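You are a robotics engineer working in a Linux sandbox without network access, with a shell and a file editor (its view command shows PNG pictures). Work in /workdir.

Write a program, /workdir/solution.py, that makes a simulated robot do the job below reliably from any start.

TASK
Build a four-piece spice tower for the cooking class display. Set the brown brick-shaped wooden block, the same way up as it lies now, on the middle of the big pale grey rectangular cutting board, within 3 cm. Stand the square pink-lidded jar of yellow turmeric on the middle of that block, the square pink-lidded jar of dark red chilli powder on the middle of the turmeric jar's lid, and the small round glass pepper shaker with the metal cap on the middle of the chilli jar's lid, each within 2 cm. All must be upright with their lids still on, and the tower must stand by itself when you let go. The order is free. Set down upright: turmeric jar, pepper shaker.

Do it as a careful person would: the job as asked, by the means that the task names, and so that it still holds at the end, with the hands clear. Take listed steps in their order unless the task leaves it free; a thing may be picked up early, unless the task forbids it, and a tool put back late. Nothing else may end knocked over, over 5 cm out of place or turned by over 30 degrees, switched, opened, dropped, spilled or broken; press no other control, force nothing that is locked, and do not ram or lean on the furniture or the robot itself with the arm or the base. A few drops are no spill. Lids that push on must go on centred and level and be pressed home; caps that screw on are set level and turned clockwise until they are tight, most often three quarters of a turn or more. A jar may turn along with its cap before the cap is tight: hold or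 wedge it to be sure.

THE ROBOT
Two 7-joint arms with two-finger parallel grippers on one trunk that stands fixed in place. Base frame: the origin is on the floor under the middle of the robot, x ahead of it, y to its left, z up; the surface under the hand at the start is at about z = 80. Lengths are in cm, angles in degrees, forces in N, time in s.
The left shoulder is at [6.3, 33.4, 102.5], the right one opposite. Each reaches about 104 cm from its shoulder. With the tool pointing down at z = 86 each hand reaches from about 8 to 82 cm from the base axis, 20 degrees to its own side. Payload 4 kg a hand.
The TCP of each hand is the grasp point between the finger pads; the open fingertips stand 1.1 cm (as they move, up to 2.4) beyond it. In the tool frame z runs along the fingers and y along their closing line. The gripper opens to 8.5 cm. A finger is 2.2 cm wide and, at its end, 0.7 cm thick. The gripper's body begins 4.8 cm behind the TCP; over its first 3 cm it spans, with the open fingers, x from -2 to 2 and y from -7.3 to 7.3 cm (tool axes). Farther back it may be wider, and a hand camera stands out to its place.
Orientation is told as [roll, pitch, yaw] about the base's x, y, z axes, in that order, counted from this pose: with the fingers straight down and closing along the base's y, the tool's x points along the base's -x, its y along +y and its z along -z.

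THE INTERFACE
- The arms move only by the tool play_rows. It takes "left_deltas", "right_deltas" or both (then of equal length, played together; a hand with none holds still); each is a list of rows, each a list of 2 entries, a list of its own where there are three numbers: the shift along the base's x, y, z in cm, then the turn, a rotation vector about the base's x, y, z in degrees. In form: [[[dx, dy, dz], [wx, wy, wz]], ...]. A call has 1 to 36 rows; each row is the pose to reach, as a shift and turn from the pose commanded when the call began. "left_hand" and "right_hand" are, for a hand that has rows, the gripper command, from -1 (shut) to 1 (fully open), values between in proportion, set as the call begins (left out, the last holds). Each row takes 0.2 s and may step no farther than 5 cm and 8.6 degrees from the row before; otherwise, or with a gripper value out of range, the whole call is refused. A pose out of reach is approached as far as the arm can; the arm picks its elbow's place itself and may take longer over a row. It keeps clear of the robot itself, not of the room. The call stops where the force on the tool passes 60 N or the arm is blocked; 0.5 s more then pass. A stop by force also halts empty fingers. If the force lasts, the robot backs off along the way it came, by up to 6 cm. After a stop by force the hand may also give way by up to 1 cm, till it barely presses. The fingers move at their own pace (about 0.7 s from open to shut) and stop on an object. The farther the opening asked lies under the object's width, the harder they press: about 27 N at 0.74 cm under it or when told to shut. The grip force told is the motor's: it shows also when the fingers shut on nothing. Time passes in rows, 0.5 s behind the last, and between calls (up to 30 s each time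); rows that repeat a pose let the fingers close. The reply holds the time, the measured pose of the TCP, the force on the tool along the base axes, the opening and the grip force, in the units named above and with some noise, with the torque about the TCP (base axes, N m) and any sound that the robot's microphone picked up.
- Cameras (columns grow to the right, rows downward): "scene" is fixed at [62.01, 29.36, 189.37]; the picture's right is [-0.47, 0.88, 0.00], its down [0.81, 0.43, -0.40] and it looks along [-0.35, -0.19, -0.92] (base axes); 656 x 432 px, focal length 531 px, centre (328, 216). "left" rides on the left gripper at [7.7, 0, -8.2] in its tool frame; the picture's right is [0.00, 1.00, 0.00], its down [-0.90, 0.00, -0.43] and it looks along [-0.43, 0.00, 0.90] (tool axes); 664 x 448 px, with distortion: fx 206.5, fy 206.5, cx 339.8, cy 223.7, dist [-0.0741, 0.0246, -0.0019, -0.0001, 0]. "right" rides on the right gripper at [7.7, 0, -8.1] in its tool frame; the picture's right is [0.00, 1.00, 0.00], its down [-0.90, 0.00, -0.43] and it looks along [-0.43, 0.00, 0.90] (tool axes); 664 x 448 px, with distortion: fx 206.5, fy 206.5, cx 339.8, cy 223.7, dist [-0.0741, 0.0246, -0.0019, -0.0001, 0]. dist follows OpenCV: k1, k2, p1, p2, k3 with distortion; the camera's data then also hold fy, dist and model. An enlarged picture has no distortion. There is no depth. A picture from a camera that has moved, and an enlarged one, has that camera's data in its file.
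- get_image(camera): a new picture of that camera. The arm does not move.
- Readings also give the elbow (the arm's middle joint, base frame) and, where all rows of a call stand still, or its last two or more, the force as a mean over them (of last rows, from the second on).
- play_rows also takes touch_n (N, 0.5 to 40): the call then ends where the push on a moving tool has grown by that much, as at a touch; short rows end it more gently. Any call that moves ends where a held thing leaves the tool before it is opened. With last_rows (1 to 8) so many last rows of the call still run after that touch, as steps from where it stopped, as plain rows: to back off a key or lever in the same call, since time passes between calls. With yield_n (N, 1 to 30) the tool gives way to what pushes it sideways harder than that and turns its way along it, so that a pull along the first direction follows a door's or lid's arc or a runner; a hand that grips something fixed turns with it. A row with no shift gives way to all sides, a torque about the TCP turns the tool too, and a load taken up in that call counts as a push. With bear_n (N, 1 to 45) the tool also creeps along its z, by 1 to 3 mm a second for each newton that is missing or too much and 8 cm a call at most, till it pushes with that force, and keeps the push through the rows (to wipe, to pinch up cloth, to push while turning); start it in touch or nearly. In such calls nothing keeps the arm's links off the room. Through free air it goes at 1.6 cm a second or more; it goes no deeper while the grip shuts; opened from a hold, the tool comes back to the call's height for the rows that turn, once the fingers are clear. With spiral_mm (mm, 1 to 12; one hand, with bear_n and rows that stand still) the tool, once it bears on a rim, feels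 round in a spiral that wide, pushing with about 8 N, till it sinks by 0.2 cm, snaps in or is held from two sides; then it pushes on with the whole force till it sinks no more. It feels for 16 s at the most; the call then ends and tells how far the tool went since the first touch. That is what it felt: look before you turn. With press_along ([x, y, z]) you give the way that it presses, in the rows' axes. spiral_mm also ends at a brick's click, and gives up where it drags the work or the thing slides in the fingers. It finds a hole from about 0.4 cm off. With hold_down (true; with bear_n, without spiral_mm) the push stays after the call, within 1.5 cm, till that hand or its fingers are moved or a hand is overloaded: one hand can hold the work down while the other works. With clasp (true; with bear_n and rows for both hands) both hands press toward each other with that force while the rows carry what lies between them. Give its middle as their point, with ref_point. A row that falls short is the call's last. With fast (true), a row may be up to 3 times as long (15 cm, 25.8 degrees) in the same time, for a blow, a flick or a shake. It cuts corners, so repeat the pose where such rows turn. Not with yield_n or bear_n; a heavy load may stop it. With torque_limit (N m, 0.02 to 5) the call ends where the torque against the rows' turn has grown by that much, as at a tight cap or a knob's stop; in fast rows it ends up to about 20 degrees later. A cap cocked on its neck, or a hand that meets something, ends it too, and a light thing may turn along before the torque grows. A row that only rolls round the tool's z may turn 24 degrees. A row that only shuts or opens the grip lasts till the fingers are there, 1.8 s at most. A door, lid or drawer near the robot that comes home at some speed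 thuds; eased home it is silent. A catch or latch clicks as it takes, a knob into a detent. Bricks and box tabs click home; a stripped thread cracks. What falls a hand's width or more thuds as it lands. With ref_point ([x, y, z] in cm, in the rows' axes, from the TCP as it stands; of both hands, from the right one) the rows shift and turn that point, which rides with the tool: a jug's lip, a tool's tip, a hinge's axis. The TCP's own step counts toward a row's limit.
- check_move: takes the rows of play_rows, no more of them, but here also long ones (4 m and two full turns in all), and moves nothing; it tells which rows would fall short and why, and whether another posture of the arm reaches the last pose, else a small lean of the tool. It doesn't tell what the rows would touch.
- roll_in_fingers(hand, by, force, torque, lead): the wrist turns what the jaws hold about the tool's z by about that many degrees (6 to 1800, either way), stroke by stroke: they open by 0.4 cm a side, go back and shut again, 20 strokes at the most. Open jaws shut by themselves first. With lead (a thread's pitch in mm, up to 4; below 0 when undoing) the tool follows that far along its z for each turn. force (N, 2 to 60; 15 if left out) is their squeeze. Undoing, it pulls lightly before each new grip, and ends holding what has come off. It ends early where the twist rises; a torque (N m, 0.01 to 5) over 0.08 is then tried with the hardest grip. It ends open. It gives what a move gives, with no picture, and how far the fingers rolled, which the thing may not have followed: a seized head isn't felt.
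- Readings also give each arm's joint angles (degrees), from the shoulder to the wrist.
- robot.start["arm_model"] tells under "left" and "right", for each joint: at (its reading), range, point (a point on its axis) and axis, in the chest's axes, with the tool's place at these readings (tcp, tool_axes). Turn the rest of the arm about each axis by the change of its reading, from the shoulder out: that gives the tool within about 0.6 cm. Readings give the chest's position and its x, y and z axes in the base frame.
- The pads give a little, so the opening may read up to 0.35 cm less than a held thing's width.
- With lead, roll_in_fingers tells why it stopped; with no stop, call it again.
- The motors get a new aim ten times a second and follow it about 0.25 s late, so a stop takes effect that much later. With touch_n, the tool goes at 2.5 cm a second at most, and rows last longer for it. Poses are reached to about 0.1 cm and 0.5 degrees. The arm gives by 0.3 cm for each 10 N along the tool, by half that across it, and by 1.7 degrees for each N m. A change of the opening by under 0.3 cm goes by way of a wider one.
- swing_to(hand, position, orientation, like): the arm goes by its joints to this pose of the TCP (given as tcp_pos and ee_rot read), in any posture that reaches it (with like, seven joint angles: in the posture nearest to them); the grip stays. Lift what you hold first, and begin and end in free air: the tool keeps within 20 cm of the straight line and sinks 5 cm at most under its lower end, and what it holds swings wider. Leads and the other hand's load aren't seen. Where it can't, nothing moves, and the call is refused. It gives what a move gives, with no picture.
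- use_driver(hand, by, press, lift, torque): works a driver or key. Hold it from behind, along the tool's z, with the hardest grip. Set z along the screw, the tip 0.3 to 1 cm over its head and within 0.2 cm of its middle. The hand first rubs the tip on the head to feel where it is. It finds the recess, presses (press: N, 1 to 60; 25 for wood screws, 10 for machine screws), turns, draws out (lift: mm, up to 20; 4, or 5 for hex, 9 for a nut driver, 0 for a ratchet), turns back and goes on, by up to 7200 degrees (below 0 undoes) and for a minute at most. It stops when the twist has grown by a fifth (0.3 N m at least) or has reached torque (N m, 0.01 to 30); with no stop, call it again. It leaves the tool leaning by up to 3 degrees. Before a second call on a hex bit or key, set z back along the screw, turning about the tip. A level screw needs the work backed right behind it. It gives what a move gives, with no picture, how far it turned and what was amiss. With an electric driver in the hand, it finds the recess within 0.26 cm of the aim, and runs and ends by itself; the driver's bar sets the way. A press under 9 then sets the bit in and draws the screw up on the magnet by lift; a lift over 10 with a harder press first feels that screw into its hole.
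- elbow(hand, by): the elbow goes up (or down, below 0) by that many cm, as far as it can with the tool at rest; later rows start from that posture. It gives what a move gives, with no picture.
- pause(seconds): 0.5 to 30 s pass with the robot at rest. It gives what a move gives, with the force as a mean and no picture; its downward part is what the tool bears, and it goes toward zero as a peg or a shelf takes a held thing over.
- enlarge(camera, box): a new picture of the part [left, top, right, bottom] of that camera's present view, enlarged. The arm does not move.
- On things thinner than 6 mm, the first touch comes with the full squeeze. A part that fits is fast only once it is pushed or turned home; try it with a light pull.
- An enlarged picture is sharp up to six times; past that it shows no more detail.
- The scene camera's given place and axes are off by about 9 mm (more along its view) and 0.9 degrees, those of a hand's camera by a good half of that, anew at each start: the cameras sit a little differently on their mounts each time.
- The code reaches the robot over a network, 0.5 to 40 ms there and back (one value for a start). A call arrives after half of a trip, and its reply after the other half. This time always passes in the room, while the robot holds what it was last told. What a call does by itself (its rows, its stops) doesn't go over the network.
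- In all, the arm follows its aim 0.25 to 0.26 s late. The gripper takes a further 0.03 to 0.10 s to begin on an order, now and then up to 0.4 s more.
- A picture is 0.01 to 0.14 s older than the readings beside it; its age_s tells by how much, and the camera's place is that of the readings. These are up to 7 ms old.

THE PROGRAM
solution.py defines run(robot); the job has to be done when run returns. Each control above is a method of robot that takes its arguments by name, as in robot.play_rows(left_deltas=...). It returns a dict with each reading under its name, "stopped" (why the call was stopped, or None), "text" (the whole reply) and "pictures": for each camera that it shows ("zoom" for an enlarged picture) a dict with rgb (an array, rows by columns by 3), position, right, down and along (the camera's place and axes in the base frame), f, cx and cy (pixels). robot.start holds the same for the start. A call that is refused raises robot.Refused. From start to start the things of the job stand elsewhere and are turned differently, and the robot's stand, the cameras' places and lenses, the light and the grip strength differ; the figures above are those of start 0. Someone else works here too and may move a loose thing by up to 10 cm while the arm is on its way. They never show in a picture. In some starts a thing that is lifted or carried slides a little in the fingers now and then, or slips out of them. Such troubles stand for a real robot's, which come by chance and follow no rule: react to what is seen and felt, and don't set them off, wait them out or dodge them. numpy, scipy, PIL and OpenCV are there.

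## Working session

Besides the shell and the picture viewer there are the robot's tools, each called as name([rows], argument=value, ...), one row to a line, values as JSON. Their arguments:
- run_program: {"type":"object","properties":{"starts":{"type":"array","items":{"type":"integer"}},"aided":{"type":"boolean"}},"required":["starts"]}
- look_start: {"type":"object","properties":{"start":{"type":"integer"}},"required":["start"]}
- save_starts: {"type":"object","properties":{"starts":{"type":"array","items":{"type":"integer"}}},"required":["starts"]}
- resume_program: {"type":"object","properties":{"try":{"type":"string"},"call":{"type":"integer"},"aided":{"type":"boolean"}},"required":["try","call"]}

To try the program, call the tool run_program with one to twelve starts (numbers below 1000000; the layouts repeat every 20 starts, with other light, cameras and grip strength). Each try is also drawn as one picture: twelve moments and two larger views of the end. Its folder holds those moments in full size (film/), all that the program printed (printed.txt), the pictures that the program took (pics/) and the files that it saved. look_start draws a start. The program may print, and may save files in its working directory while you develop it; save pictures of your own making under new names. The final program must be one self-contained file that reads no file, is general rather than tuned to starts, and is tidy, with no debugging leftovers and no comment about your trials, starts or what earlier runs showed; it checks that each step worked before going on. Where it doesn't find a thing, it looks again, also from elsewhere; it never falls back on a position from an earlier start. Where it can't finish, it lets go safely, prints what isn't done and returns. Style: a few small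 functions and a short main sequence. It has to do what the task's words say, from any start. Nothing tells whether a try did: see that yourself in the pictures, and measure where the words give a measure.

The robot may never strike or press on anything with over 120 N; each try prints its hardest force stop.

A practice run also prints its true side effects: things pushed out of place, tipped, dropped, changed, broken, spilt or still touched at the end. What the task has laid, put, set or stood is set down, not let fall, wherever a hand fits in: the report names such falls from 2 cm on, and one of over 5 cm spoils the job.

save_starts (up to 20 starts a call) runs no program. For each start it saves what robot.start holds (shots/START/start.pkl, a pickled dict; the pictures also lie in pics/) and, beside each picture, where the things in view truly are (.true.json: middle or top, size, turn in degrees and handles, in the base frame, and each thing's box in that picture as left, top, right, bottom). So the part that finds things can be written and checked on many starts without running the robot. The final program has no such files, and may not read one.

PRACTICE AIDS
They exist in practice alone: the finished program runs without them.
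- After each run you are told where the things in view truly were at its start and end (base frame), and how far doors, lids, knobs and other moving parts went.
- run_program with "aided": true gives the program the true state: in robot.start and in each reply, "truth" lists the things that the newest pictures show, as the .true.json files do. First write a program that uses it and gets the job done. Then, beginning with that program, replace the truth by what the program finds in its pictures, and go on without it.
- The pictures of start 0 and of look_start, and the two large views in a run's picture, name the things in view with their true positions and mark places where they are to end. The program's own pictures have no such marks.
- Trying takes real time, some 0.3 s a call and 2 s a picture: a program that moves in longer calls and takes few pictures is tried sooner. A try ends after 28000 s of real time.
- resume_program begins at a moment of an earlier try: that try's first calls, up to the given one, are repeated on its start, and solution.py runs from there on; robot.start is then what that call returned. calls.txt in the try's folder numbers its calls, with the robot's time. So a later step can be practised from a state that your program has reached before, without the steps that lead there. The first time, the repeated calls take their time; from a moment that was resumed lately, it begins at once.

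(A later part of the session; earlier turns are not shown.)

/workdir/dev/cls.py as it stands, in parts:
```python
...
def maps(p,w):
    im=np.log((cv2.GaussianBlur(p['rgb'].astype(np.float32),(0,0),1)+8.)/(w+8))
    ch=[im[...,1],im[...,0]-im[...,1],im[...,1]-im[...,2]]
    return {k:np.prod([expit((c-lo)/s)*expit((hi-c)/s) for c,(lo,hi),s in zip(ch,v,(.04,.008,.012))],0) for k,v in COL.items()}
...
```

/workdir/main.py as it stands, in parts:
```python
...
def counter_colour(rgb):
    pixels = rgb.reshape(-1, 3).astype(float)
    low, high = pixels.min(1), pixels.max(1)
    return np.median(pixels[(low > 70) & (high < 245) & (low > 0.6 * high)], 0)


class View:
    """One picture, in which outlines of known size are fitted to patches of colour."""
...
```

```bash
cd /workdir; head -150 runs/007_start200/log.txt | cut -c1-210
```

```text
   0.8     1 l [ 36.11  10.58 116.07] [ 0.  -0.1  0.1] F [ 0.7 -0.3  0.1] w 8.54 q [ 30   9  -7  76   1  95 142] {}  
   4.1     2 l [ 47.97  33.02 117.01] [ 0.3  0.  89.9] F [ 0.  -0.4 -0.1] w 8.54 q [ 2 15  3 66 -1 99 91] {}  
   4.9     3 r [ 40.85 -21.07 116.09] [ 0.1 -0.1  0. ] F [-0.1  0.5  0.7] w 8.52 q [-30  17 -68  76  16  97 145] {}  
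   8.6     4 r [ 48.01 -32.99 117.02] [  0.1   0.2 -90. ] F [ 0.8 -0.8 -0.7] w 8.52 q [ 0 15  0 66  0 99 90] {}  
   8.6 SURVEY
  11.7     5 l [ 41.17  24.   116.81] [ -0.4   0.1 179.9] F [-0.2  0.1  0.1] w 8.54 q [ 20   7   7  77   0  96 -13] {}  
  11.7    pic 6 {'camera': 'left'}
  15.0     7 r [ 41.21 -24.01 116.81] [   0.     0.  -179.9] F [-0.7 -0.6 -0.1] w 8.52 q [ 18   7   5  77  -1  96 -13] {}  
  15.0    pic 8 {'camera': 'right'}
  16.6     9 l [ 51.41  24.11 116.67] [ -0.2  -0.4 180. ] F [0.7 0.3 0.5] w 8.54 q [ 16  22   8  57  -3 102  -8] {}  
  16.6    pic 10 {'camera': 'left'}
  18.1     11 r [ 51.34 -24.17 116.76] [  -0.1   -0.3 -179.8] F [-1.   0.3  0.6] w 8.52 q [ 14  22   6  57  -2 102  -9] {}  
  18.1    pic 12 {'camera': 'right'}
  18.1   seen cutting board [40.94 41.72 81.1  98.15] ERR [ 1.04 -0.18  0.    0.15] tilt 0
  18.1   seen wooden block [36.44 -7.19 88.   90.56] ERR [ 1.04 -0.39  0.    0.56] tilt 0
  18.1   seen turmeric jar [ 35.89 -22.29  88.6  -77.8 ] ERR [ 0.89 -0.29  0.   12.2 ] tilt 0
  18.1   seen chilli jar [60.72 -5.95 87.4  -0.17] ERR [  0.72   0.55   0.   -20.17] tilt 0
  18.1   seen pepper shaker [ 50.44 -26.07  85.5    0.  ] ERR [ 0.44 -0.07  0.    0.  ] tilt 0
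  18.1 ADVANCE wooden block
  18.1 PICK left wooden block
  23.5     13 r [ 41.93 -47.91 121.98] [  -0.2    0.  -179.8] F [0.1 0.7 0.5] w 8.52 q [-12  12  15  61  -3 107  26] {}  
  23.5 LOOK left wooden block
  26.2     14 l [ 31.02  -1.89 100.79] [ -0.3  -0.3 135.1] F [ 1.3 -0.1  0.3] w 8.54 q [ 46  19 -12  91   4  71 -13] {}  
  26.2    pic 15 {'camera': 'left'}
  26.2   find wooden block [35.44 -7.34 88.   90.26] 0.97 ERR [ 0.04 -0.54  0.    0.26] tilt 0
  26.2 LOOK left wooden block
  29.5     16 l [ 40.9   -1.87 100.79] [-0.3  0.1 45.1] F [ 0.1 -0.1 -0.3] w 8.54 q [ 27  30 -29  78  14  76  78] {}  
  29.5    pic 17 {'camera': 'left'}
  29.5   find wooden block [34.69 -6.81 88.   89.66] 0.94 ERR [-0.71 -0.01  0.   -0.34] tilt 0
  29.5   mount left [-0.53  0.38 -0.69] ERR [-0.07  0.1   0.   -0.34] tilt 0
  31.6     18 l [35.37 -6.66 93.55] [-0.4 -0.4 89.8] F [ 0.8  0.2 -0.9] w 8.54 q [ 42  32 -18  86  11  64  28] {}  
  32.4     19 l [35.31 -6.68 92.48] [-0.4 -0.3 89.6] F [-1.1  0.8 -0.1] w 8.54 q [ 42  33 -18  87  11  62  27] {}  
  32.4    pic 20 {'camera': 'left'}
  32.4   find wooden block [35.23 -6.67 88.   89.66] 0.86 ERR [-0.17  0.13  0.   -0.34] tilt 0
  36.1     21 l [35.37 -6.73 85.36] [-0.4 -0.3 89.6] F [ 0.6 -0.8  0.1] w 8.54 q [ 43  38 -17  92  14  52  25] {'touch_n': 5}  
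  37.7     22 l [35.35 -6.73 85.37] [-0.4 -0.1 89.6] F [-0.1  1.9  1.9] w 7.01 q [ 43  38 -17  92  14  51  26] {'left_hand': -1}  
  38.9     23 l [35.32 -6.66 87.28] [-0.2 -0.2 89.5] F [-0.6  0.6 -3.4] w 7.01 q [ 43  36 -17  91  13  54  26] {}  
  38.9 STACK left
  38.9   route [35.33 -6.7  88.4  89.66] [38.13 17.51 88.4  93.91] [40.94 41.72 88.4  98.15]
  40.2     24 l [35.4  -6.7  88.47] [-0.2 -0.2 89.5] F [-0.3 -0.3 -4. ] w 7.01 q [ 42  36 -18  90  12  56  26] {'touch_n': 4}  
  50.5     25 l [38.17 17.72 88.4 ] [ 0.   0.  93.9] F [-0.4  0.3 -3.6] w 7.01 q [ 12  21 -18 117   9  44  52] {'touch_n': 4}  
  60.8     26 l [40.99 41.68 88.37] [-0.2  0.1 98.2] F [ 0.1  0.  -4.2] w 7.01 q [-24  20 -12 116   6  44  90] {'touch_n': 4}  
  60.8 SET_DOWN left 81.1
  62.9     27 l [40.97 41.61 86.49] [-0.2  0.  98.1] F [-0.9 -0.7 -2.5] w 7.01 q [-21  22  -9 118   6  40  90] {'touch_n': 3} stopped in row 8 (left hand): the force on the too 
  63.6     28 l [40.95 41.68 86.48] [-0.3  0.  98.1] F [-0.2  0.5  0.1] w 8.51 q [-22  22  -9 118   6  40  90] {'left_hand': 1}  
  65.3     29 l [41.06 41.63 94.  ] [-0.3  0.  98.1] F [0.2 0.2 0.1] w 8.51 q [-23  15 -11 111   3  54  92] {}  
  65.3 LOOK left wooden block
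  66.9     30 l [ 35.38  47.13 101.94] [ -0.2  -0.1 135.3] F [-0.2 -0.8  0.7] w 8.51 q [-28   4  -2 107   0  68  70] {}  
  66.9    pic 31 {'camera': 'left'}
  66.9   find wooden block [41.03 41.45 89.1  98.1 ] 0.98 ERR [ 0.03 -0.05  0.    0.1 ] tilt 0
  66.9 LOOK left cutting board
  68.7     32 l [ 35.59  47.26 116.67] [ -0.2  -0.2 135. ] F [-0.1  0.5 -0.4] w 8.51 q [-27   2  -1  82   0  96  71] {}  
  68.7    pic 33 {'camera': 'left'}
  68.7   find cutting board [45.25 48.75 81.1   8.07] 0.35 ERR [  5.35   6.85   0.   -89.93] tilt 0
  71.2     34 l [ 37.75  46.9  116.53] [  -0.1    0.  -164.6] F [ 0.5 -0.3  1.2] w 8.51 q [-23   5   1  80   0  96   8] {}  
  71.2    pic 35 {'camera': 'left'}
  71.2   find cutting board [45.16 49.22 81.1   8.23] 0.32 ERR [  5.26   7.32   0.   -89.77] tilt 0
  71.2 ADVANCE wooden block
  71.2 PICK left wooden block
  71.2 LOOK left wooden block
  73.1     36 l [ 33.73  39.53 101.89] [  -0.2    0.  -164.8] F [-1.3 -0.2  0.3] w 8.51 q [-18  -1  -4 113   0  68  -2] {}  
  73.1    pic 37 {'camera': 'left'}
  73.1   find wooden block [41.06 41.61 89.1  98.1 ] 0.99 ERR [0.06 0.11 0.   0.1 ] tilt 0
  76.5     38 l [41.05 41.74 94.11] [ -0.2   0.  -81.6] F [ 0.6  0.9 -0.9] w 8.51 q [-11  14   4 111  -1  55 -83] {}  
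  77.2     39 l [41.02 41.7  93.54] [ -0.3   0.  -81.7] F [-0.3  0.7  0.7] w 8.51 q [-11  15   4 111  -1  54 -83] {}  
  77.2    pic 40 {'camera': 'left'}
  77.2   find wooden block [40.94 41.55 89.1  98.1 ] 0.87 ERR [-0.06  0.05  0.    0.1 ] tilt 0
  81.0     41 l [41.   41.75 86.41] [ -0.3   0.  -81.7] F [-0.4 -0.2 -0.3] w 8.51 q [-13  22   1 118  -1  40 -83] {'touch_n': 5}  
  82.7     42 l [40.99 41.75 86.43] [ -0.3   0.  -81.7] F [ 0.  -0.4 -0.1] w 7.01 q [-13  22   1 118  -1  40 -83] {'left_hand': -1}  
  83.8     43 l [41.07 41.71 88.49] [ -0.3   0.  -81.7] F [ 0.6  1.1 -4.7] w 7.01 q [-13  20   2 116  -1  44 -84] {}  
  83.8 STACK left
  83.8   route [ 41.06  41.61  88.4  278.1 ] [ 43.11  45.41  88.4  278.16] [ 45.16  49.22  88.4  278.23]
  86.2     44 l [43.05 45.49 88.31] [ -0.3   0.  -81.7] F [ 0.2 -0.4 -2.9] w 7.01 q [-17  23   2 111  -1  46 -78] {'touch_n': 4}  
  88.6     45 l [45.04 49.36 88.32] [ -0.3   0.  -81.7] F [ 0.1 -0.6 -4. ] w 7.01 q [-21  27   3 105  -2  49 -74] {'touch_n': 4}  
  88.6 SET_DOWN left 81.1
  90.8     46 l [45.18 49.37 86.41] [ -0.3   0.  -81.7] F [-0.1 -0.6 -2.9] w 7.01 q [-20  29   3 106  -2  46 -74] {'touch_n': 3} stopped in row 8 (left hand): the force on the too 
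  91.5     47 l [45.23 49.26 86.46] [  0.2   0.2 -81.7] F [ 0.6 -0.5  0.8] w 8.5 q [-20  28   3 106  -2  45 -74] {'left_hand': 1}  
  93.2     48 l [45.17 49.26 94.07] [  0.2   0.3 -81.7] F [ 0.5  0.5 -1.6] w 8.5 q [-20  22   4 100  -2  58 -74] {}  
  93.2 LOOK left wooden block
  95.6     49 l [ 38.53  45.42 101.94] [  -0.1    0.2 -150.1] F [ 0.6 -0.6 -0.8] w 8.5 q [-27   8  -7 104   1  69 -10] {}  
  95.6    pic 50 {'camera': 'left'}
  95.6   find wooden block [45.24 49.31 89.1  98.1 ] 0.98 ERR [0.04 0.11 0.   0.1 ] tilt 0
  95.6 LOOK left cutting board
  97.2     51 l [ 38.6   45.14 116.71] [   0.1    0.1 -149.9] F [0.4 0.1 0.4] w 8.5 q [-26   5  -6  79   0  96 -10] {}  
  97.2    pic 52 {'camera': 'left'}
  97.2   find cutting board [40.03 42.47 81.1  97.96] 0.75 ERR [ 0.13  0.57  0.   -0.04] tilt 0
  98.7     53 l [ 33.5   38.31 116.61] [   0.     0.2 -150. ] F [-0.9  0.7  0.3] w 8.5 q [-22  -4 -10  89  -1  96 -18] {}  
  98.7    pic 54 {'camera': 'left'}
  98.7   find cutting board [40.09 42.53 81.1  97.68] 0.64 ERR [ 0.19  0.63  0.   -0.32] tilt 0
  98.7 ADVANCE wooden block
  98.7 PICK left wooden block
  98.7 LOOK left wooden block
 100.6     55 l [ 38.41  45.19 101.99] [   0.1   -0.2 -149.9] F [ 0.3 -0.9 -0.3] w 8.5 q [-26   8  -5 104   1  69 -10] {}  
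 100.6    pic 56 {'camera': 'left'}
 100.6   find wooden block [45.3  49.31 89.1  98.1 ] 0.97 ERR [0.1  0.11 0.   0.1 ] tilt 0
 103.2     57 l [45.24 49.28 94.12] [  0.   -0.1 -81.9] F [0.1 0.2 0.8] w 8.5 q [-20  22   4 100  -2  58 -74] {}  
 104.0     58 l [45.26 49.29 93.62] [  0.1  -0.1 -82.1] F [-0.1 -0.1 -0.7] w 8.5 q [-20  22   4 100  -2  58 -74] {}  
 104.0    pic 59 {'camera': 'left'}
 104.0   find wooden block [45.12 49.21 89.1  98.4 ] 0.9 ERR [-0.08  0.01  0.    0.4 ] tilt 0
 107.7     60 l [45.29 49.18 86.4 ] [  0.1  -0.1 -82. ] F [0.2 0.5 0. ] w 8.5 q [-20  28   4 106  -3  45 -73] {'touch_n': 5}  
 109.3     61 l [45.29 49.21 86.4 ] [  0.   -0.1 -82.1] F [-0.4  0.6  0.1] w 7.0 q [-20  28   4 106  -3  45 -73] {'left_hand': -1}  
 110.5     62 l [45.27 49.24 88.47] [  0.   -0.1 -82. ] F [ 0.2  0.6 -4.6] w 7.0 q [-20  26   4 105  -2  49 -73] {}  
 110.5 STACK left
 110.5   route [ 45.3   49.31  88.4  278.1 ] [ 42.7   45.92  88.4  277.89] [ 40.09  42.53  88.4  277.68]
 112.9     63 l [42.66 46.   88.52] [  0.   -0.1 -82.1] F [-0.7 -1.2 -4.2] w 7.0 q [-17  23   4 111  -2  46 -76] {'touch_n': 4}  
 115.1     64 l [40.19 42.42 88.51] [  0.   -0.1 -82.1] F [-0.7  0.2 -3.3] w 7.0 q [-13  19   4 118  -2  44 -80] {'touch_n': 4}  
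 115.1 SET_DOWN left 81.1
 117.3     65 l [40.11 42.41 86.41] [  0.   -0.1 -82. ] F [-0.6  0.7 -3. ] w 7.0 q [-13  21   4 119  -2  39 -80] {'touch_n': 3} stopped in row 8 (left hand): the force on the too 
 118.5     66 l [40.11 42.42 86.42] [  0.   -0.1 -82.1] F [0.6 0.8 0. ] w 8.52 q [-13  21   4 119  -2  39 -80] {'left_hand': 1}  
 120.3     67 l [40.07 42.45 93.98] [  0.1  -0.1 -82.1] F [0.2 0.6 0.5] w 8.52 q [-12  14   4 113  -1  54 -81] {}  
 120.3 LOOK left wooden block
 121.6     68 l [ 37.97  35.14 101.82] [   0.4    0.  -105.2] F [-0.3 -0.2 -0.5] w 8.52 q [ -6   4  -2 108   0  68 -71] {}  
 121.6    pic 69 {'camera': 'left'}
 121.6   find wooden block [40.02 42.66 89.1  97.8 ] 0.98 ERR [-0.08  0.26  0.   -0.2 ] tilt 0
 121.6 LOOK left cutting board
 123.3     70 l [ 37.88  35.22 116.63] [   0.5    0.  -105.1] F [ 0.1  0.  -0.8] w 8.52 q [ -6   1  -1  84   0  95 -70] {}  
 123.3    pic 71 {'camera': 'left'}
 123.3 SETBACK find the cutting board is not where it was
 123.3 LET_GO left
 124.5     72 l [ 37.88  35.21 116.59] [   0.3   -0.1 -105.1] F [ 0.4  0.3 -0.8] w 8.52 q [ -6   1  -1  84   0  95 -70] {}  
 125.2     73 l [ 37.88  35.22 116.59] [   0.3   -0.1 -105.1] F [-0.8 -0.5 -0.4] w 8.52 q [ -6   1  -1  84   0  95 -70] {'left_hand': 1}  
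 125.2 LET_GO right
 126.0     74 r [ 41.96 -47.87 121.94] [  -0.1   -0.1 -179.8] F [-0.1  0.1  0.7] w 8.52 q [-12  12  15  61  -3 107  26] {}  
 126.7     75 r [ 41.96 -47.87 121.94] [  -0.1   -0.1 -179.8] F [-0.4 -0.9 -0.1] w 8.52 q [-12  12  15  61  -3 107  26] {'right_hand': 1}  
 126.7 SURVEY
 126.7    pic 76 {'camera': 'left'}
 129.5     77 l [ 41.22  24.05 116.81] [  0.3   0.1 179.7] F [-0.5  0.3 -0.7] w 8.52 q [  3   7 -13  76   1  96 -15] {}  
 129.5    pic 78 {'camera': 'left'}
 131.6     79 r [ 41.46 -23.94 116.76] [   0.1   -0.1 -179.8] F [-0.1  0.  -0.3] w 8.52 q [ 14   7  -1  76   0  97 -14] {}  
 131.6    pic 80 {'camera': 'right'}
 133.0     81 l [ 51.33  23.99 116.76] [  0.2  -0.2 179.6] F [ 0.2  0.3 -0.3] w 8.52 q [  4  22 -11  57   4 101 -14] {}  
 133.0    pic 82 {'camera': 'left'}
 134.4     83 r [ 51.3  -23.94 116.87] [  -0.1   -0.3 -179.8] F [-0.2  0.7 -0.7] w 8.52 q [ 12  22   1  57   0 102 -11] {}  
 134.4    pic 84 {'camera': 'right'}
 134.4   seen wooden block [40.25 43.31 88.   98.4 ] ERR [ 0.15  0.91 -1.1   0.4 ] tilt 0
 134.4   seen turmeric jar [ 35.89 -22.29  88.6  -77.8 ] ERR [ 0.89 -0.29  0.   12.2 ] tilt 0
 134.4   seen chilli jar [60.72 -5.95 87.4  -0.17] ERR [  0.72   0.55   0.   -20.17] tilt 0
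 134.4   seen pepper shaker [ 50.44 -26.07  85.5    0.  ] ERR [ 0.44 -0.07  0.    0.  ] tilt 0
 141.9     85 l [ 37.39  45.02 116.95] [  0.2   0.  179.7] F [-1.1 -0.4  0.6] w 8.52 q [-22   3   0  80   0  96  22] {}  
 141.9    pic 86 {'camera': 'left'}
 144.2     87 r [ 37.13 -44.94 116.9 ] [  -0.2    0.  -179.8] F [ 0.1 -0.1  0.4] w 8.52 q [-11   3  11  81  -1  96  22] {}  
 144.2    pic 88 {'camera': 'right'}
 144.2   seen wooden block [40.25 43.31 88.   98.4 ] ERR [ 0.15  0.91 -1.1   0.4 ] tilt 0
 144.2   seen turmeric jar [ 35.89 -22.29  88.6  -77.8 ] ERR [ 0.89 -0.29  0.   12.2 ] tilt 0
 144.2   seen chilli jar [60.72 -5.95 87.4  -0.17] ERR [  0.72   0.55   0.   -20.17] tilt 0
 144.2   seen pepper shaker [ 50.44 -26.07  85.5    0.  ] ERR [ 0.44 -0.07  0.    0.  ] tilt 0
 152.6     89 l [ 55.15  38.05 116.69] [  0.2   0.  179.7] F [-0.4 -0.2 -1.3] w 8.52 q [ -8  27  -4  49   2 104   5] {}  
 152.6    pic 90 {'camera': 'left'}
 154.4     91 r [ 55.31 -37.82 116.86] [   0.    -0.3 -179.8] F [ 0.9 -0.6  0.5] w 8.52 q [ -2  27   7  48  -3 105   8] {}  
 154.4    pic 92 {'camera': 'right'}
```

View /workdir/runs/007_start200/film.png

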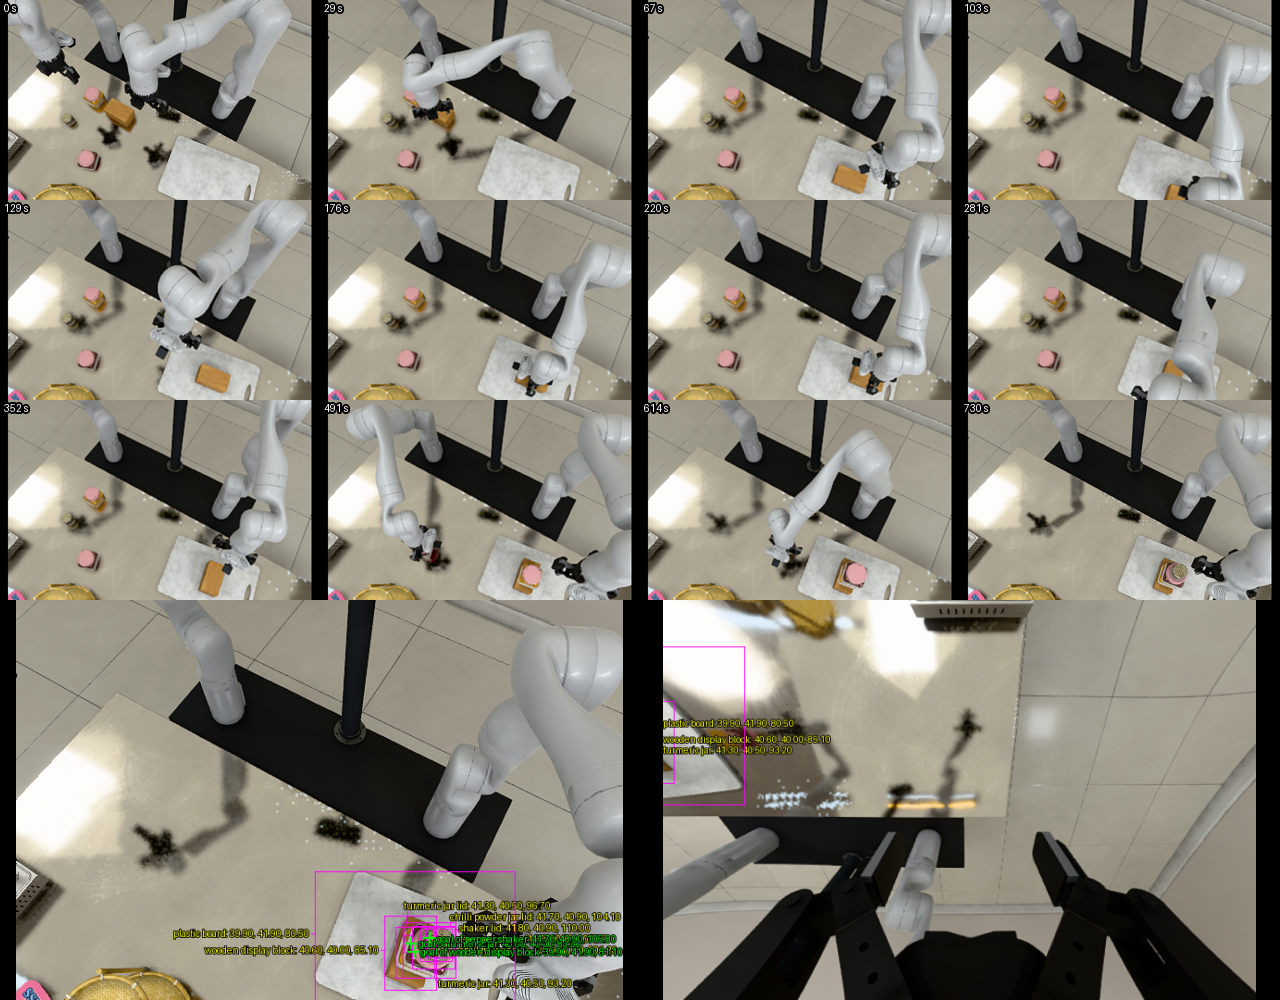

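```bash
cd /workdir && cat > dev/pic.py <<'E'
import json,cv2,numpy as np,glob,sys
sys.path.insert(0,'/workdir')
def load(run,n):
    f=glob.glob(f'/workdir/runs/{run}/pics/{n:03d}_*.png')[0]
    return loadf(f)
def loadf(f):
    p={k:(np.array(v) if isinstance(v,list) else v) for k,v in json.load(open(f[:-4]+'.json')).items()}
    p['rgb']=np.ascontiguousarray(cv2.imread(f)[...,::-1]); return p
def sheet(ims,out,cols=3,w=640):
    h=w*448//664; o=[]
    for i in ims:
        if i.ndim==2: i=np.dstack([np.clip(i*255,0,255)]*3).astype(np.uint8)
        o.append(cv2.resize(i[...,::-1],(w,h),interpolation=cv2.INTER_AREA))
    while len(o)%cols: o.append(o[0]*0)
    cv2.imwrite(out,np.vstack([np.hstack(o[i:i+cols]) for i in range(0,len(o),cols)]))
E
cat runs/007_start200/pics/033_left.json; python - <<'E'
import sys; sys.path.insert(0,'dev')
from pic import *; from main import *
ims=[]
for run,ns in (('007_start200',(6,33,52,71)),('007_start206',(6,10))):
    w=counter_colour(load(run,6)['rgb']); print(w)
    for n in ns:
        p=load(run,n); V=View(p,w,0); ims+=[p['rgb'],V.maps['grey']]; print(n,counter_colour(p['rgb']))
sheet(ims,'dev/a.png',4,490)
E
```

```text
cat: runs/007_start200/pics/033_left.json: No such file or directory
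Traceback (most recent call last):
  File "<stdin>", line 5, in <module>
  File "/workdir/dev/pic.py", line 4, in load
    f=glob.glob(f'/workdir/runs/{run}/pics/{n:03d}_*.png')[0]
      ~~~~~~~~~~~~~~~~~~~~~~~~~~~~~~~~~~~~~~~~~~~~~~~~~~~~^^^
IndexError: list index out of range
```

View /workdir/dev/a.png

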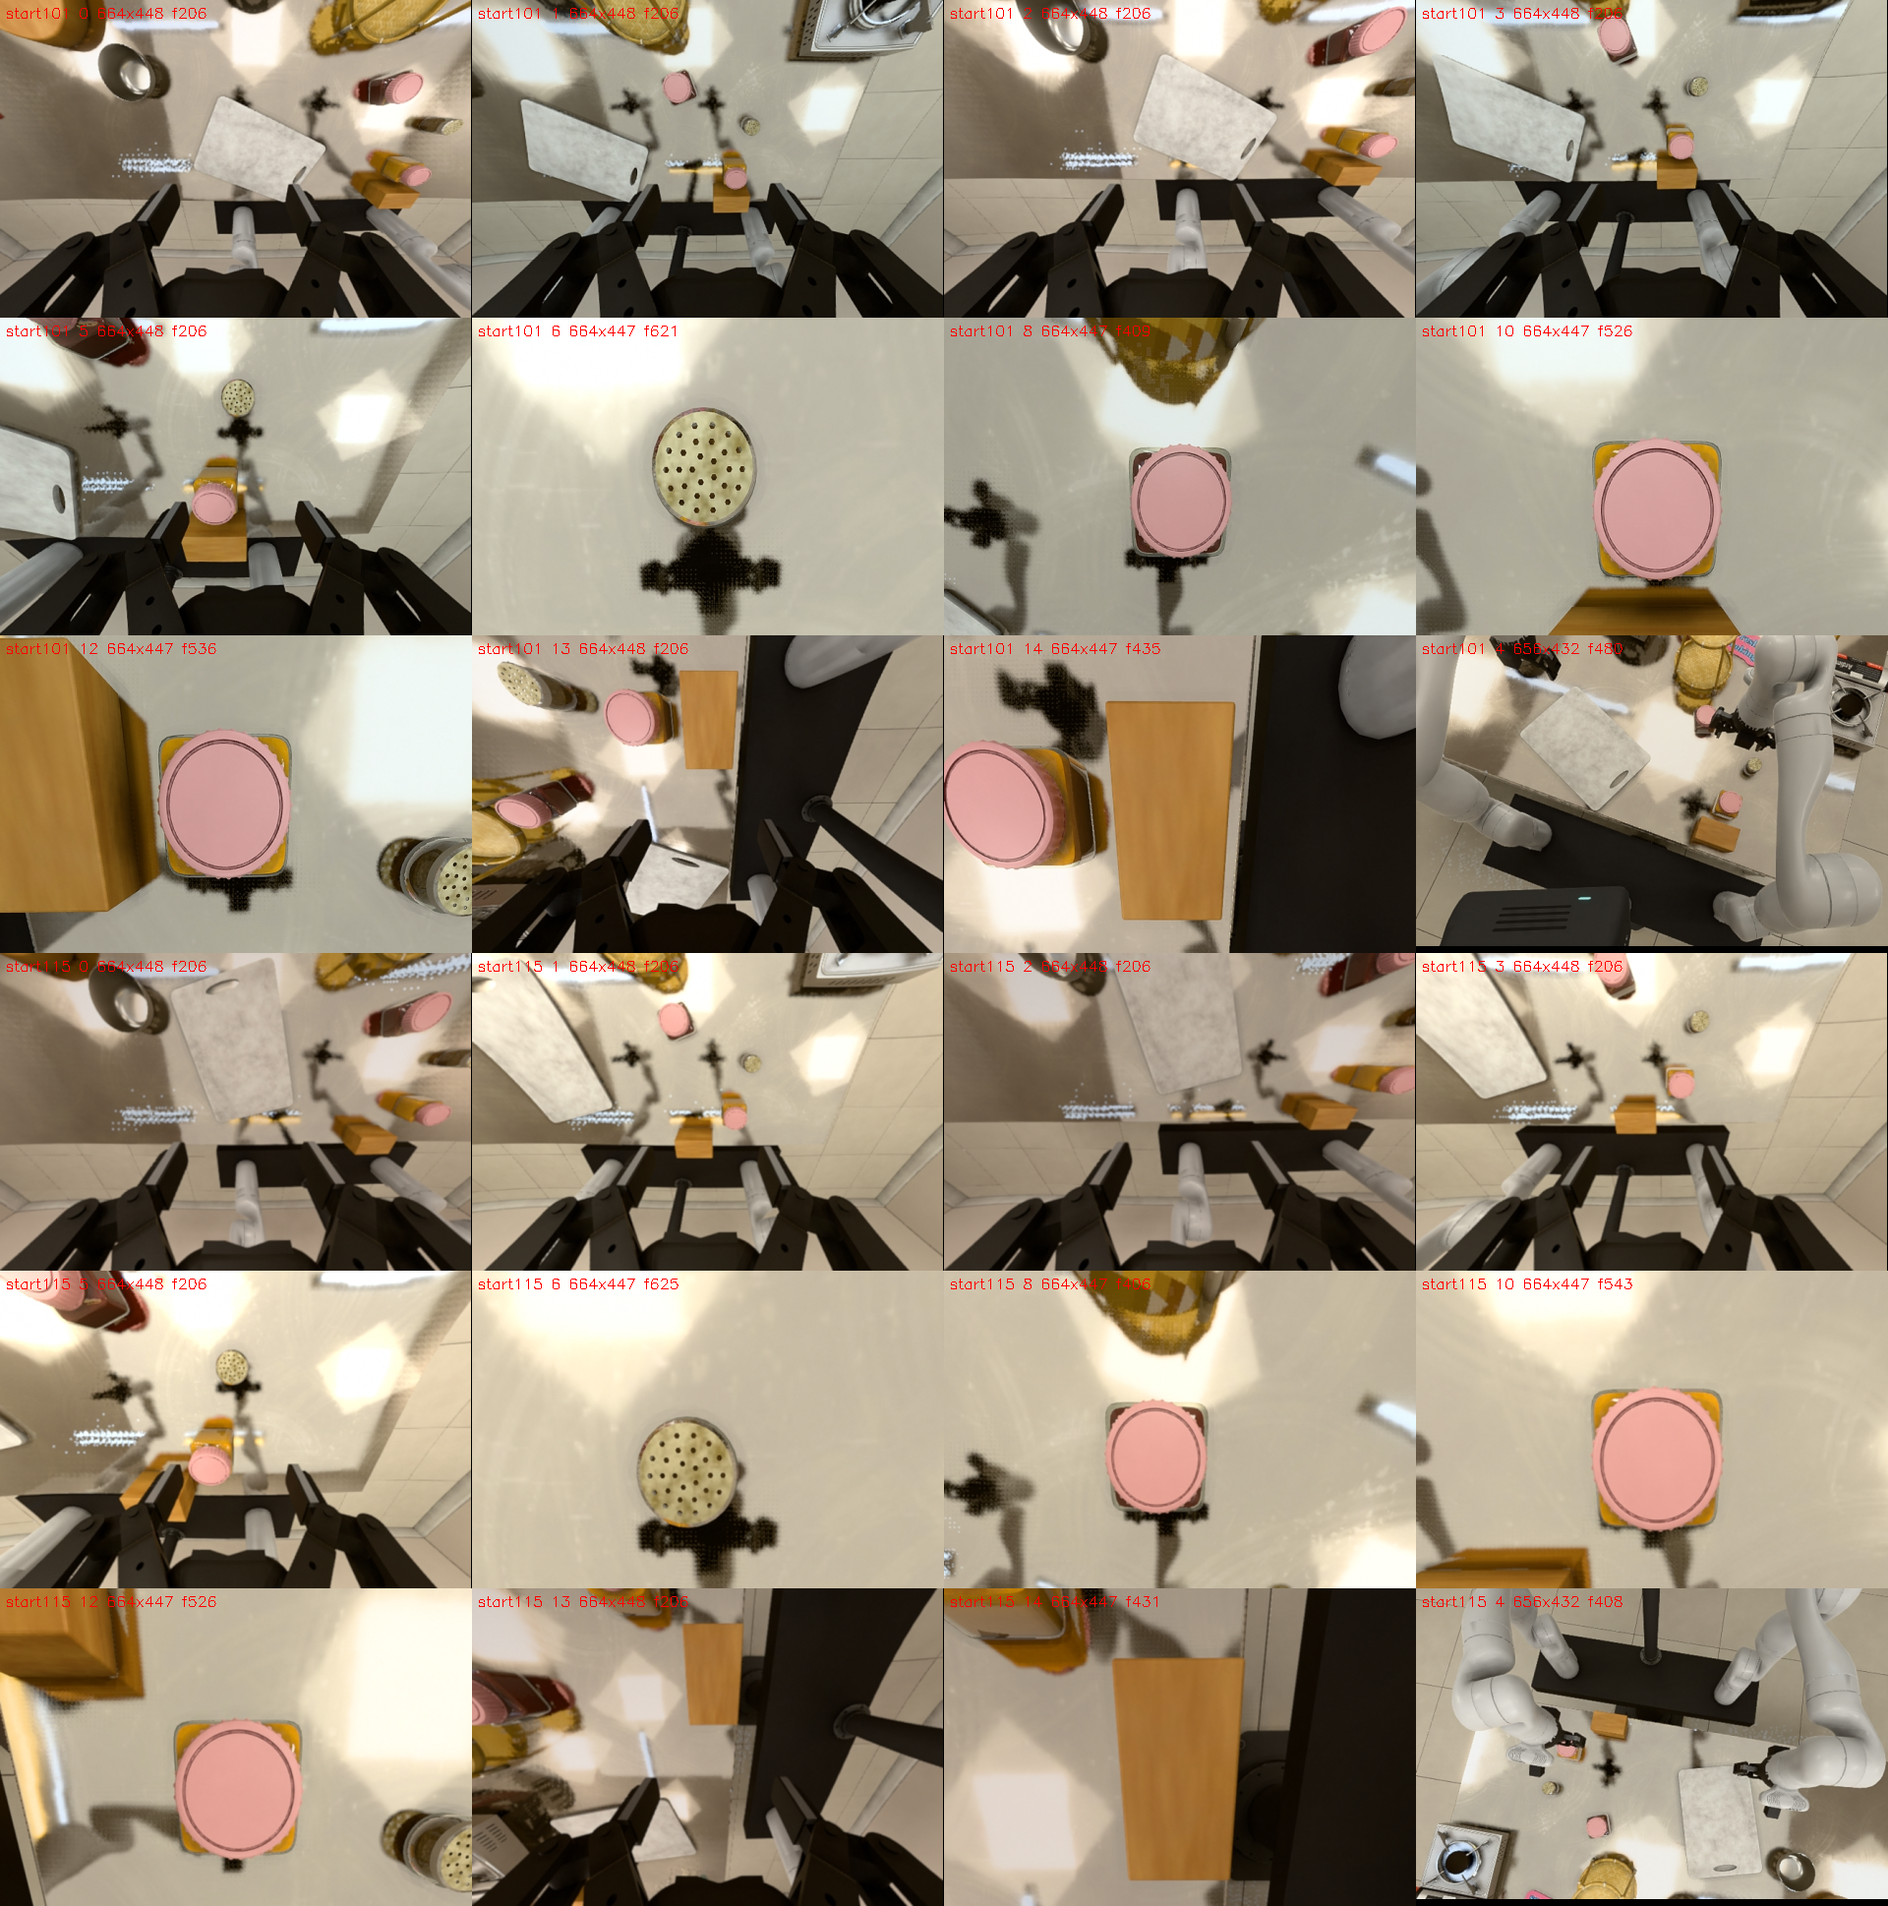

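```bash
cd /workdir && ls runs/007_start200 runs/007_start200/pics | head -40; head -20 runs/007_start200/calls.txt; cat runs/007_start200/pics/*_left.json | head -c 1200
```

```text
runs/007_start200:
calls.txt
film
film.png
log.txt
pics
printed.txt
solution.py

runs/007_start200/pics:
000_left.json
000_left.png
000_right.json
000_right.png
000_scene.json
000_scene.png
007_left.json
007_left.png
010_right.json
010_right.png
012_left.json
012_left.png
014_right.json
014_right.png
018_left.json
018_left.png
021_left.json
021_left.png
024_left.json
024_left.png
039_left.json
039_left.png
041_left.json
041_left.png
043_left.json
043_left.png
046_left.json
046_left.png
049_left.json
049_left.png
1 0.8 s play_rows
2 4.1 s swing_to
3 4.9 s play_rows
4 8.6 s swing_to
5 11.7 s play_rows
6 11.7 s get_image
7 15.0 s play_rows
8 15.0 s get_image
9 16.6 s play_rows
10 16.6 s get_image
11 18.1 s play_rows
12 18.1 s get_image
13 23.5 s play_rows
14 26.2 s play_rows
15 26.3 s get_image
16 29.5 s play_rows
17 29.5 s get_image
18 31.6 s play_rows
19 32.4 s play_rows
20 32.4 s get_image
{"position": [28.36, 10.64, 123.46], "right": [-0.0014, 1.0, -0.0004], "down": [0.9031, 0.0014, 0.4294], "along": [0.4294, 0.0002, -0.9031], "f": 206.5, "cx": 339.8, "cy": 223.7, "fy": 206.5, "dist": [-0.0741, 0.0246, -0.0019, -0.0001, 0], "model": "radial", "age_s": 0.048}{"position": [48.81, 24.01, 124.98], "right": [-0.0008, -1.0, -0.0048], "down": [-0.9028, -0.0014, 0.43], "along": [-0.43, 0.0048, -0.9028], "f": 206.5, "cx": 339.8, "cy": 223.7, "fy": 206.5, "dist": [-0.0741, 0.0246, -0.0019, -0.0001, 0], "model": "radial", "age_s": 0.042}{"position": [59.11, 24.12, 124.75], "right": [-0.0001, -1.0, -0.0028], "down": [-0.8996, -0.0011, 0.4368], "along": [-0.4368, 0.0025, -0.8996], "f": 206.5, "cx": 339.8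, "cy": 223.7, "fy": 206.5, "dist": [-0.0741, 0.0246, -0.0019, -0.0001, 0], "model": "radial", "age_s": 0.024}{"position": [36.43, -7.31, 108.93], "right": [-0.7058, -0.7084, -0.0037], "down": [-0.6393, 0.6346, 0.4343], "along": [-0.3052, 0.3089, -0.9008], "f": 206.5, "cx": 339.8, "cy": 223.7, "fy": 206.5, "dist": [-0.0741, 0.0246, -0.0019, -0.0001, 0], "model": "radial", "age_s": 0.026}{"position": [35.39, -7.23, 108.96], "right": [-0.7083, 0.7059, -0.0047], "down": [0.6364, 0.6
```

```bash
cd /workdir && python - <<'E'
s=open('dev/pic.py').read()
s=s.replace("""    f=glob.glob(f'/workdir/runs/{run}/pics/{n:03d}_*.png')[0]
""","""    calls=[int(l.split()[0]) for l in open(f'/workdir/runs/{run}/calls.txt') if 'get_image' in l or 'enlarge' in l]
    fs=sorted((f for f in glob.glob(f'/workdir/runs/{run}/pics/*.png') if '/000_' not in f),key=lambda f:int(f.split('/')[-1].split('_')[0]))
    f=fs[calls.index(n)]
""")
open('dev/pic.py','w').write(s)
E
python - <<'E'
import sys; sys.path.insert(0,'dev')
from pic import *; from main import *
ims=[]
for run,ns in (('007_start200',(6,33,52,71)),('007_start206',(6,10))):
    w=counter_colour(load(run,6)['rgb']); print(w)
    for n in ns:
        p=load(run,n); V=View(p,w,0); ims+=[p['rgb'],V.maps['grey']]; print(n,counter_colour(p['rgb']))
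sheet(ims,'dev/a.png',4,490)
E
grep -v "^ *[0-9.]*     " runs/007_start200/log.txt | grep -E "hold|SETBACK|mount|find (tur|chi|pep)|route|END" | cut -c1-200
```

```text
[155. 147. 130.]
6 [155. 147. 130.]
33 [154. 147. 131.]
52 [154. 146. 131.]
71 [149. 143. 128.]
[216. 193. 162.]
6 [216. 193. 162.]
10 [203. 181. 152.]
  29.5   mount left [-0.53  0.38 -0.69] ERR [-0.07  0.1   0.   -0.34] tilt 0
  38.9   route [35.33 -6.7  88.4  89.66] [38.13 17.51 88.4  93.91] [40.94 41.72 88.4  98.15]
  83.8   route [ 41.06  41.61  88.4  278.1 ] [ 43.11  45.41  88.4  278.16] [ 45.16  49.22  88.4  278.23]
 110.5   route [ 45.3   49.31  88.4  278.1 ] [ 42.7   45.92  88.4  277.89] [ 40.09  42.53  88.4  277.68]
 123.3 SETBACK find the cutting board is not where it was
 178.2   route [40.19 42.44 88.4  97.8 ] [40.45 40.56 88.4  97.83] [40.72 38.69 88.4  97.87]
 201.3   route [40.71 38.62 88.4  97.5 ] [38.86 43.02 88.4  98.12] [37.   47.41 88.4  98.73]
 227.7   route [37.01 47.32 88.4  98.4 ] [ 38.65  44.49  88.4  142.95] [ 40.28  41.66  88.4  187.49]
 244.1 SETBACK look the cutting board keeps moving
 293.5   route [ 40.44  41.81  88.4  186.94] [ 40.61  40.38  88.4  187.61] [ 40.78  38.94  88.4  188.28]
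 315.0   route [ 40.7   39.    88.4  188.44] [ 40.48  40.7   88.4  188.17] [ 40.25  42.41  88.4  187.9 ]
 330.4 SETBACK look the cutting board keeps moving
 361.7   route [ 40.26  42.43  88.4  187.84] [ 40.41  41.18  88.4  187.97] [ 40.56  39.94  88.4  188.09]
 383.4   find turmeric jar [ 35.1  -22.11  88.6  -89.18] 1.0 ERR [ 0.1  -0.11  0.    0.82] tilt 0
 387.4   find turmeric jar [ 35.27 -22.03  88.6  -89.46] 1.0 ERR [ 0.27 -0.03  0.    0.54] tilt 0
 387.4   mount right [-0.09  0.1  -0.5 ] ERR [0.14 0.02 0.   0.54] tilt 0
 390.4   find turmeric jar [ 35.26 -22.01  88.6  -88.83] 1.0 ERR [ 0.26 -0.01  0.    1.17] tilt 0
 397.1   route [  35.14  -21.98   88.2  -179.46] [  40.07  -10.99   88.2  -179.46] [  45.      0.     88.2  -179.46]
 422.5   find turmeric jar [44.74 -0.04 88.6  -2.38] 1.0 ERR [ 0.04 -0.04  0.   -2.38] tilt 0
 425.6   find turmeric jar [ 44.68   0.08  88.6  -88.98] 0.99 ERR [-0.02  0.08  0.    1.02] tilt 0
 432.4   route [ 44.74  -0.04  88.2  177.62] [ 43.65  13.08  88.2  182.73] [ 42.56  26.2   88.2  187.84]
 445.3   hold turmeric jar [-0.45 -0.24  0.    0.  ] 0.42 ERR [ 0.02 -0.04 -0.   -2.16] tilt 0
 446.8   hold turmeric jar [-0.87 -0.61 -0.55  0.  ] 0.73 ERR [-0.4  -0.41 -0.75 -2.16] tilt 0
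 455.5 SETBACK find the turmeric jar is not where it was
 475.7   find chilli jar [ 60.16  -6.45  87.4  -70.39] 0.91 ERR [ 0.16  0.05  0.   -0.39] tilt 0
 479.5   find chilli jar [ 60.04  -6.3   87.4  -72.45] 0.82 ERR [ 0.04  0.2   0.   -2.45] tilt 0
 486.3   route [ 60.16  -6.45  87.   -70.39] [ 52.58  -3.23  87.   -70.39] [ 45.     0.    87.   -70.39]
 509.5   find chilli jar [ 45.14   0.06  87.4  -72.94] 0.9 ERR [ 0.04 -0.04  0.   -2.94] tilt 0
 512.1   find chilli jar [ 44.9    0.27  87.4  -70.93] 0.8 ERR [-0.2   0.17  0.   -0.93] tilt 0
 518.9   route [ 45.14   0.06  87.   107.06] [ 44.25  13.34  87.   147.48] [ 43.36  26.62  87.   187.9 ]
 531.9   hold chilli jar [ 0.3  -0.16 -0.5   0.  ] 0.52 ERR [-0.14 -0.43 -0.5  -1.1 ] tilt 0
 533.7   hold chilli jar [ 0.22 -0.1  -0.35  0.  ] 0.58 ERR [-0.21 -0.38 -0.55 -1.1 ] tilt 0
 533.7   find turmeric jar [ 41.38  40.61  97.7  -76.44] 0.83 ERR [0.08 0.11 0.   3.56] tilt 0
 542.4   find chilli jar [ 41.74  40.95 105.1  -82.11] 0.91 ERR [ 0.04  0.05  0.   -2.11] tilt 0
 546.4   find pepper shaker [ 50.23 -26.    85.5    0.  ] 0.87 ERR [0.23 0.   0.   0.  ] tilt 0
 548.5   find pepper shaker [ 50.08 -26.03  85.5    0.  ] 0.73 ERR [ 0.08 -0.03  0.    0.  ] tilt 0
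 555.1   route [  50.23  -26.     86.   -180.  ] [  47.61  -13.     86.   -180.  ] [  45.    0.   86. -180.]
 582.3   find pepper shaker [44.91 -0.25 85.5   0.  ] 0.8 ERR [ 0.21 -0.05  0.    0.  ] tilt 0
 585.1   find pepper shaker [44.52 -0.09 85.5   0.  ] 0.76 ERR [-0.18  0.11  0.    0.  ] tilt 0
 591.5   route [ 44.91  -0.25  86.   150.  ] [ 44.28  13.42  86.   168.94] [ 43.66  27.08  86.   187.89]
 605.5 SETBACK check_hold the pepper shaker has slid in the fingers
 605.5   route [ 43.66  27.08  88.5  187.89] [ 44.33  13.54  88.5  187.89] [ 45.     0.    88.5  187.89]
 648.2   find pepper shaker [44.82 -0.09 85.5   0.  ] 0.8 ERR [ 0.02 -0.09  0.    7.  ] tilt 0
 650.4   find pepper shaker [44.61  0.14 85.5   0.  ] 0.72 ERR [-0.19  0.14  0.    7.  ] tilt 0
 656.9   route [ 44.82  -0.09  86.   150.  ] [ 44.24  13.49  86.   168.94] [ 43.66  27.08  86.   187.89]
 670.3   hold pepper shaker [ 0.08 -0.07  0.5   0.  ] 0.56 ERR [-0.07  0.    0.4  -7.11] tilt 0
 672.5   hold pepper shaker [-0.1  -0.05  0.45  0.  ] 0.69 ERR [ 0.06  0.03  0.45 -7.11] tilt 0
 672.5   find chilli jar [ 41.56  41.48 105.1  -36.42] 0.62 ERR [-0.14  0.58  0.   43.58] tilt 0
 681.0   find pepper shaker [ 41.82  40.94 110.6    0.  ] 0.88 ERR [0.02 0.04 0.   0.  ] tilt 0
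 687.5 SETBACK look the cutting board keeps moving
 729.9 END cpu 92.7
```

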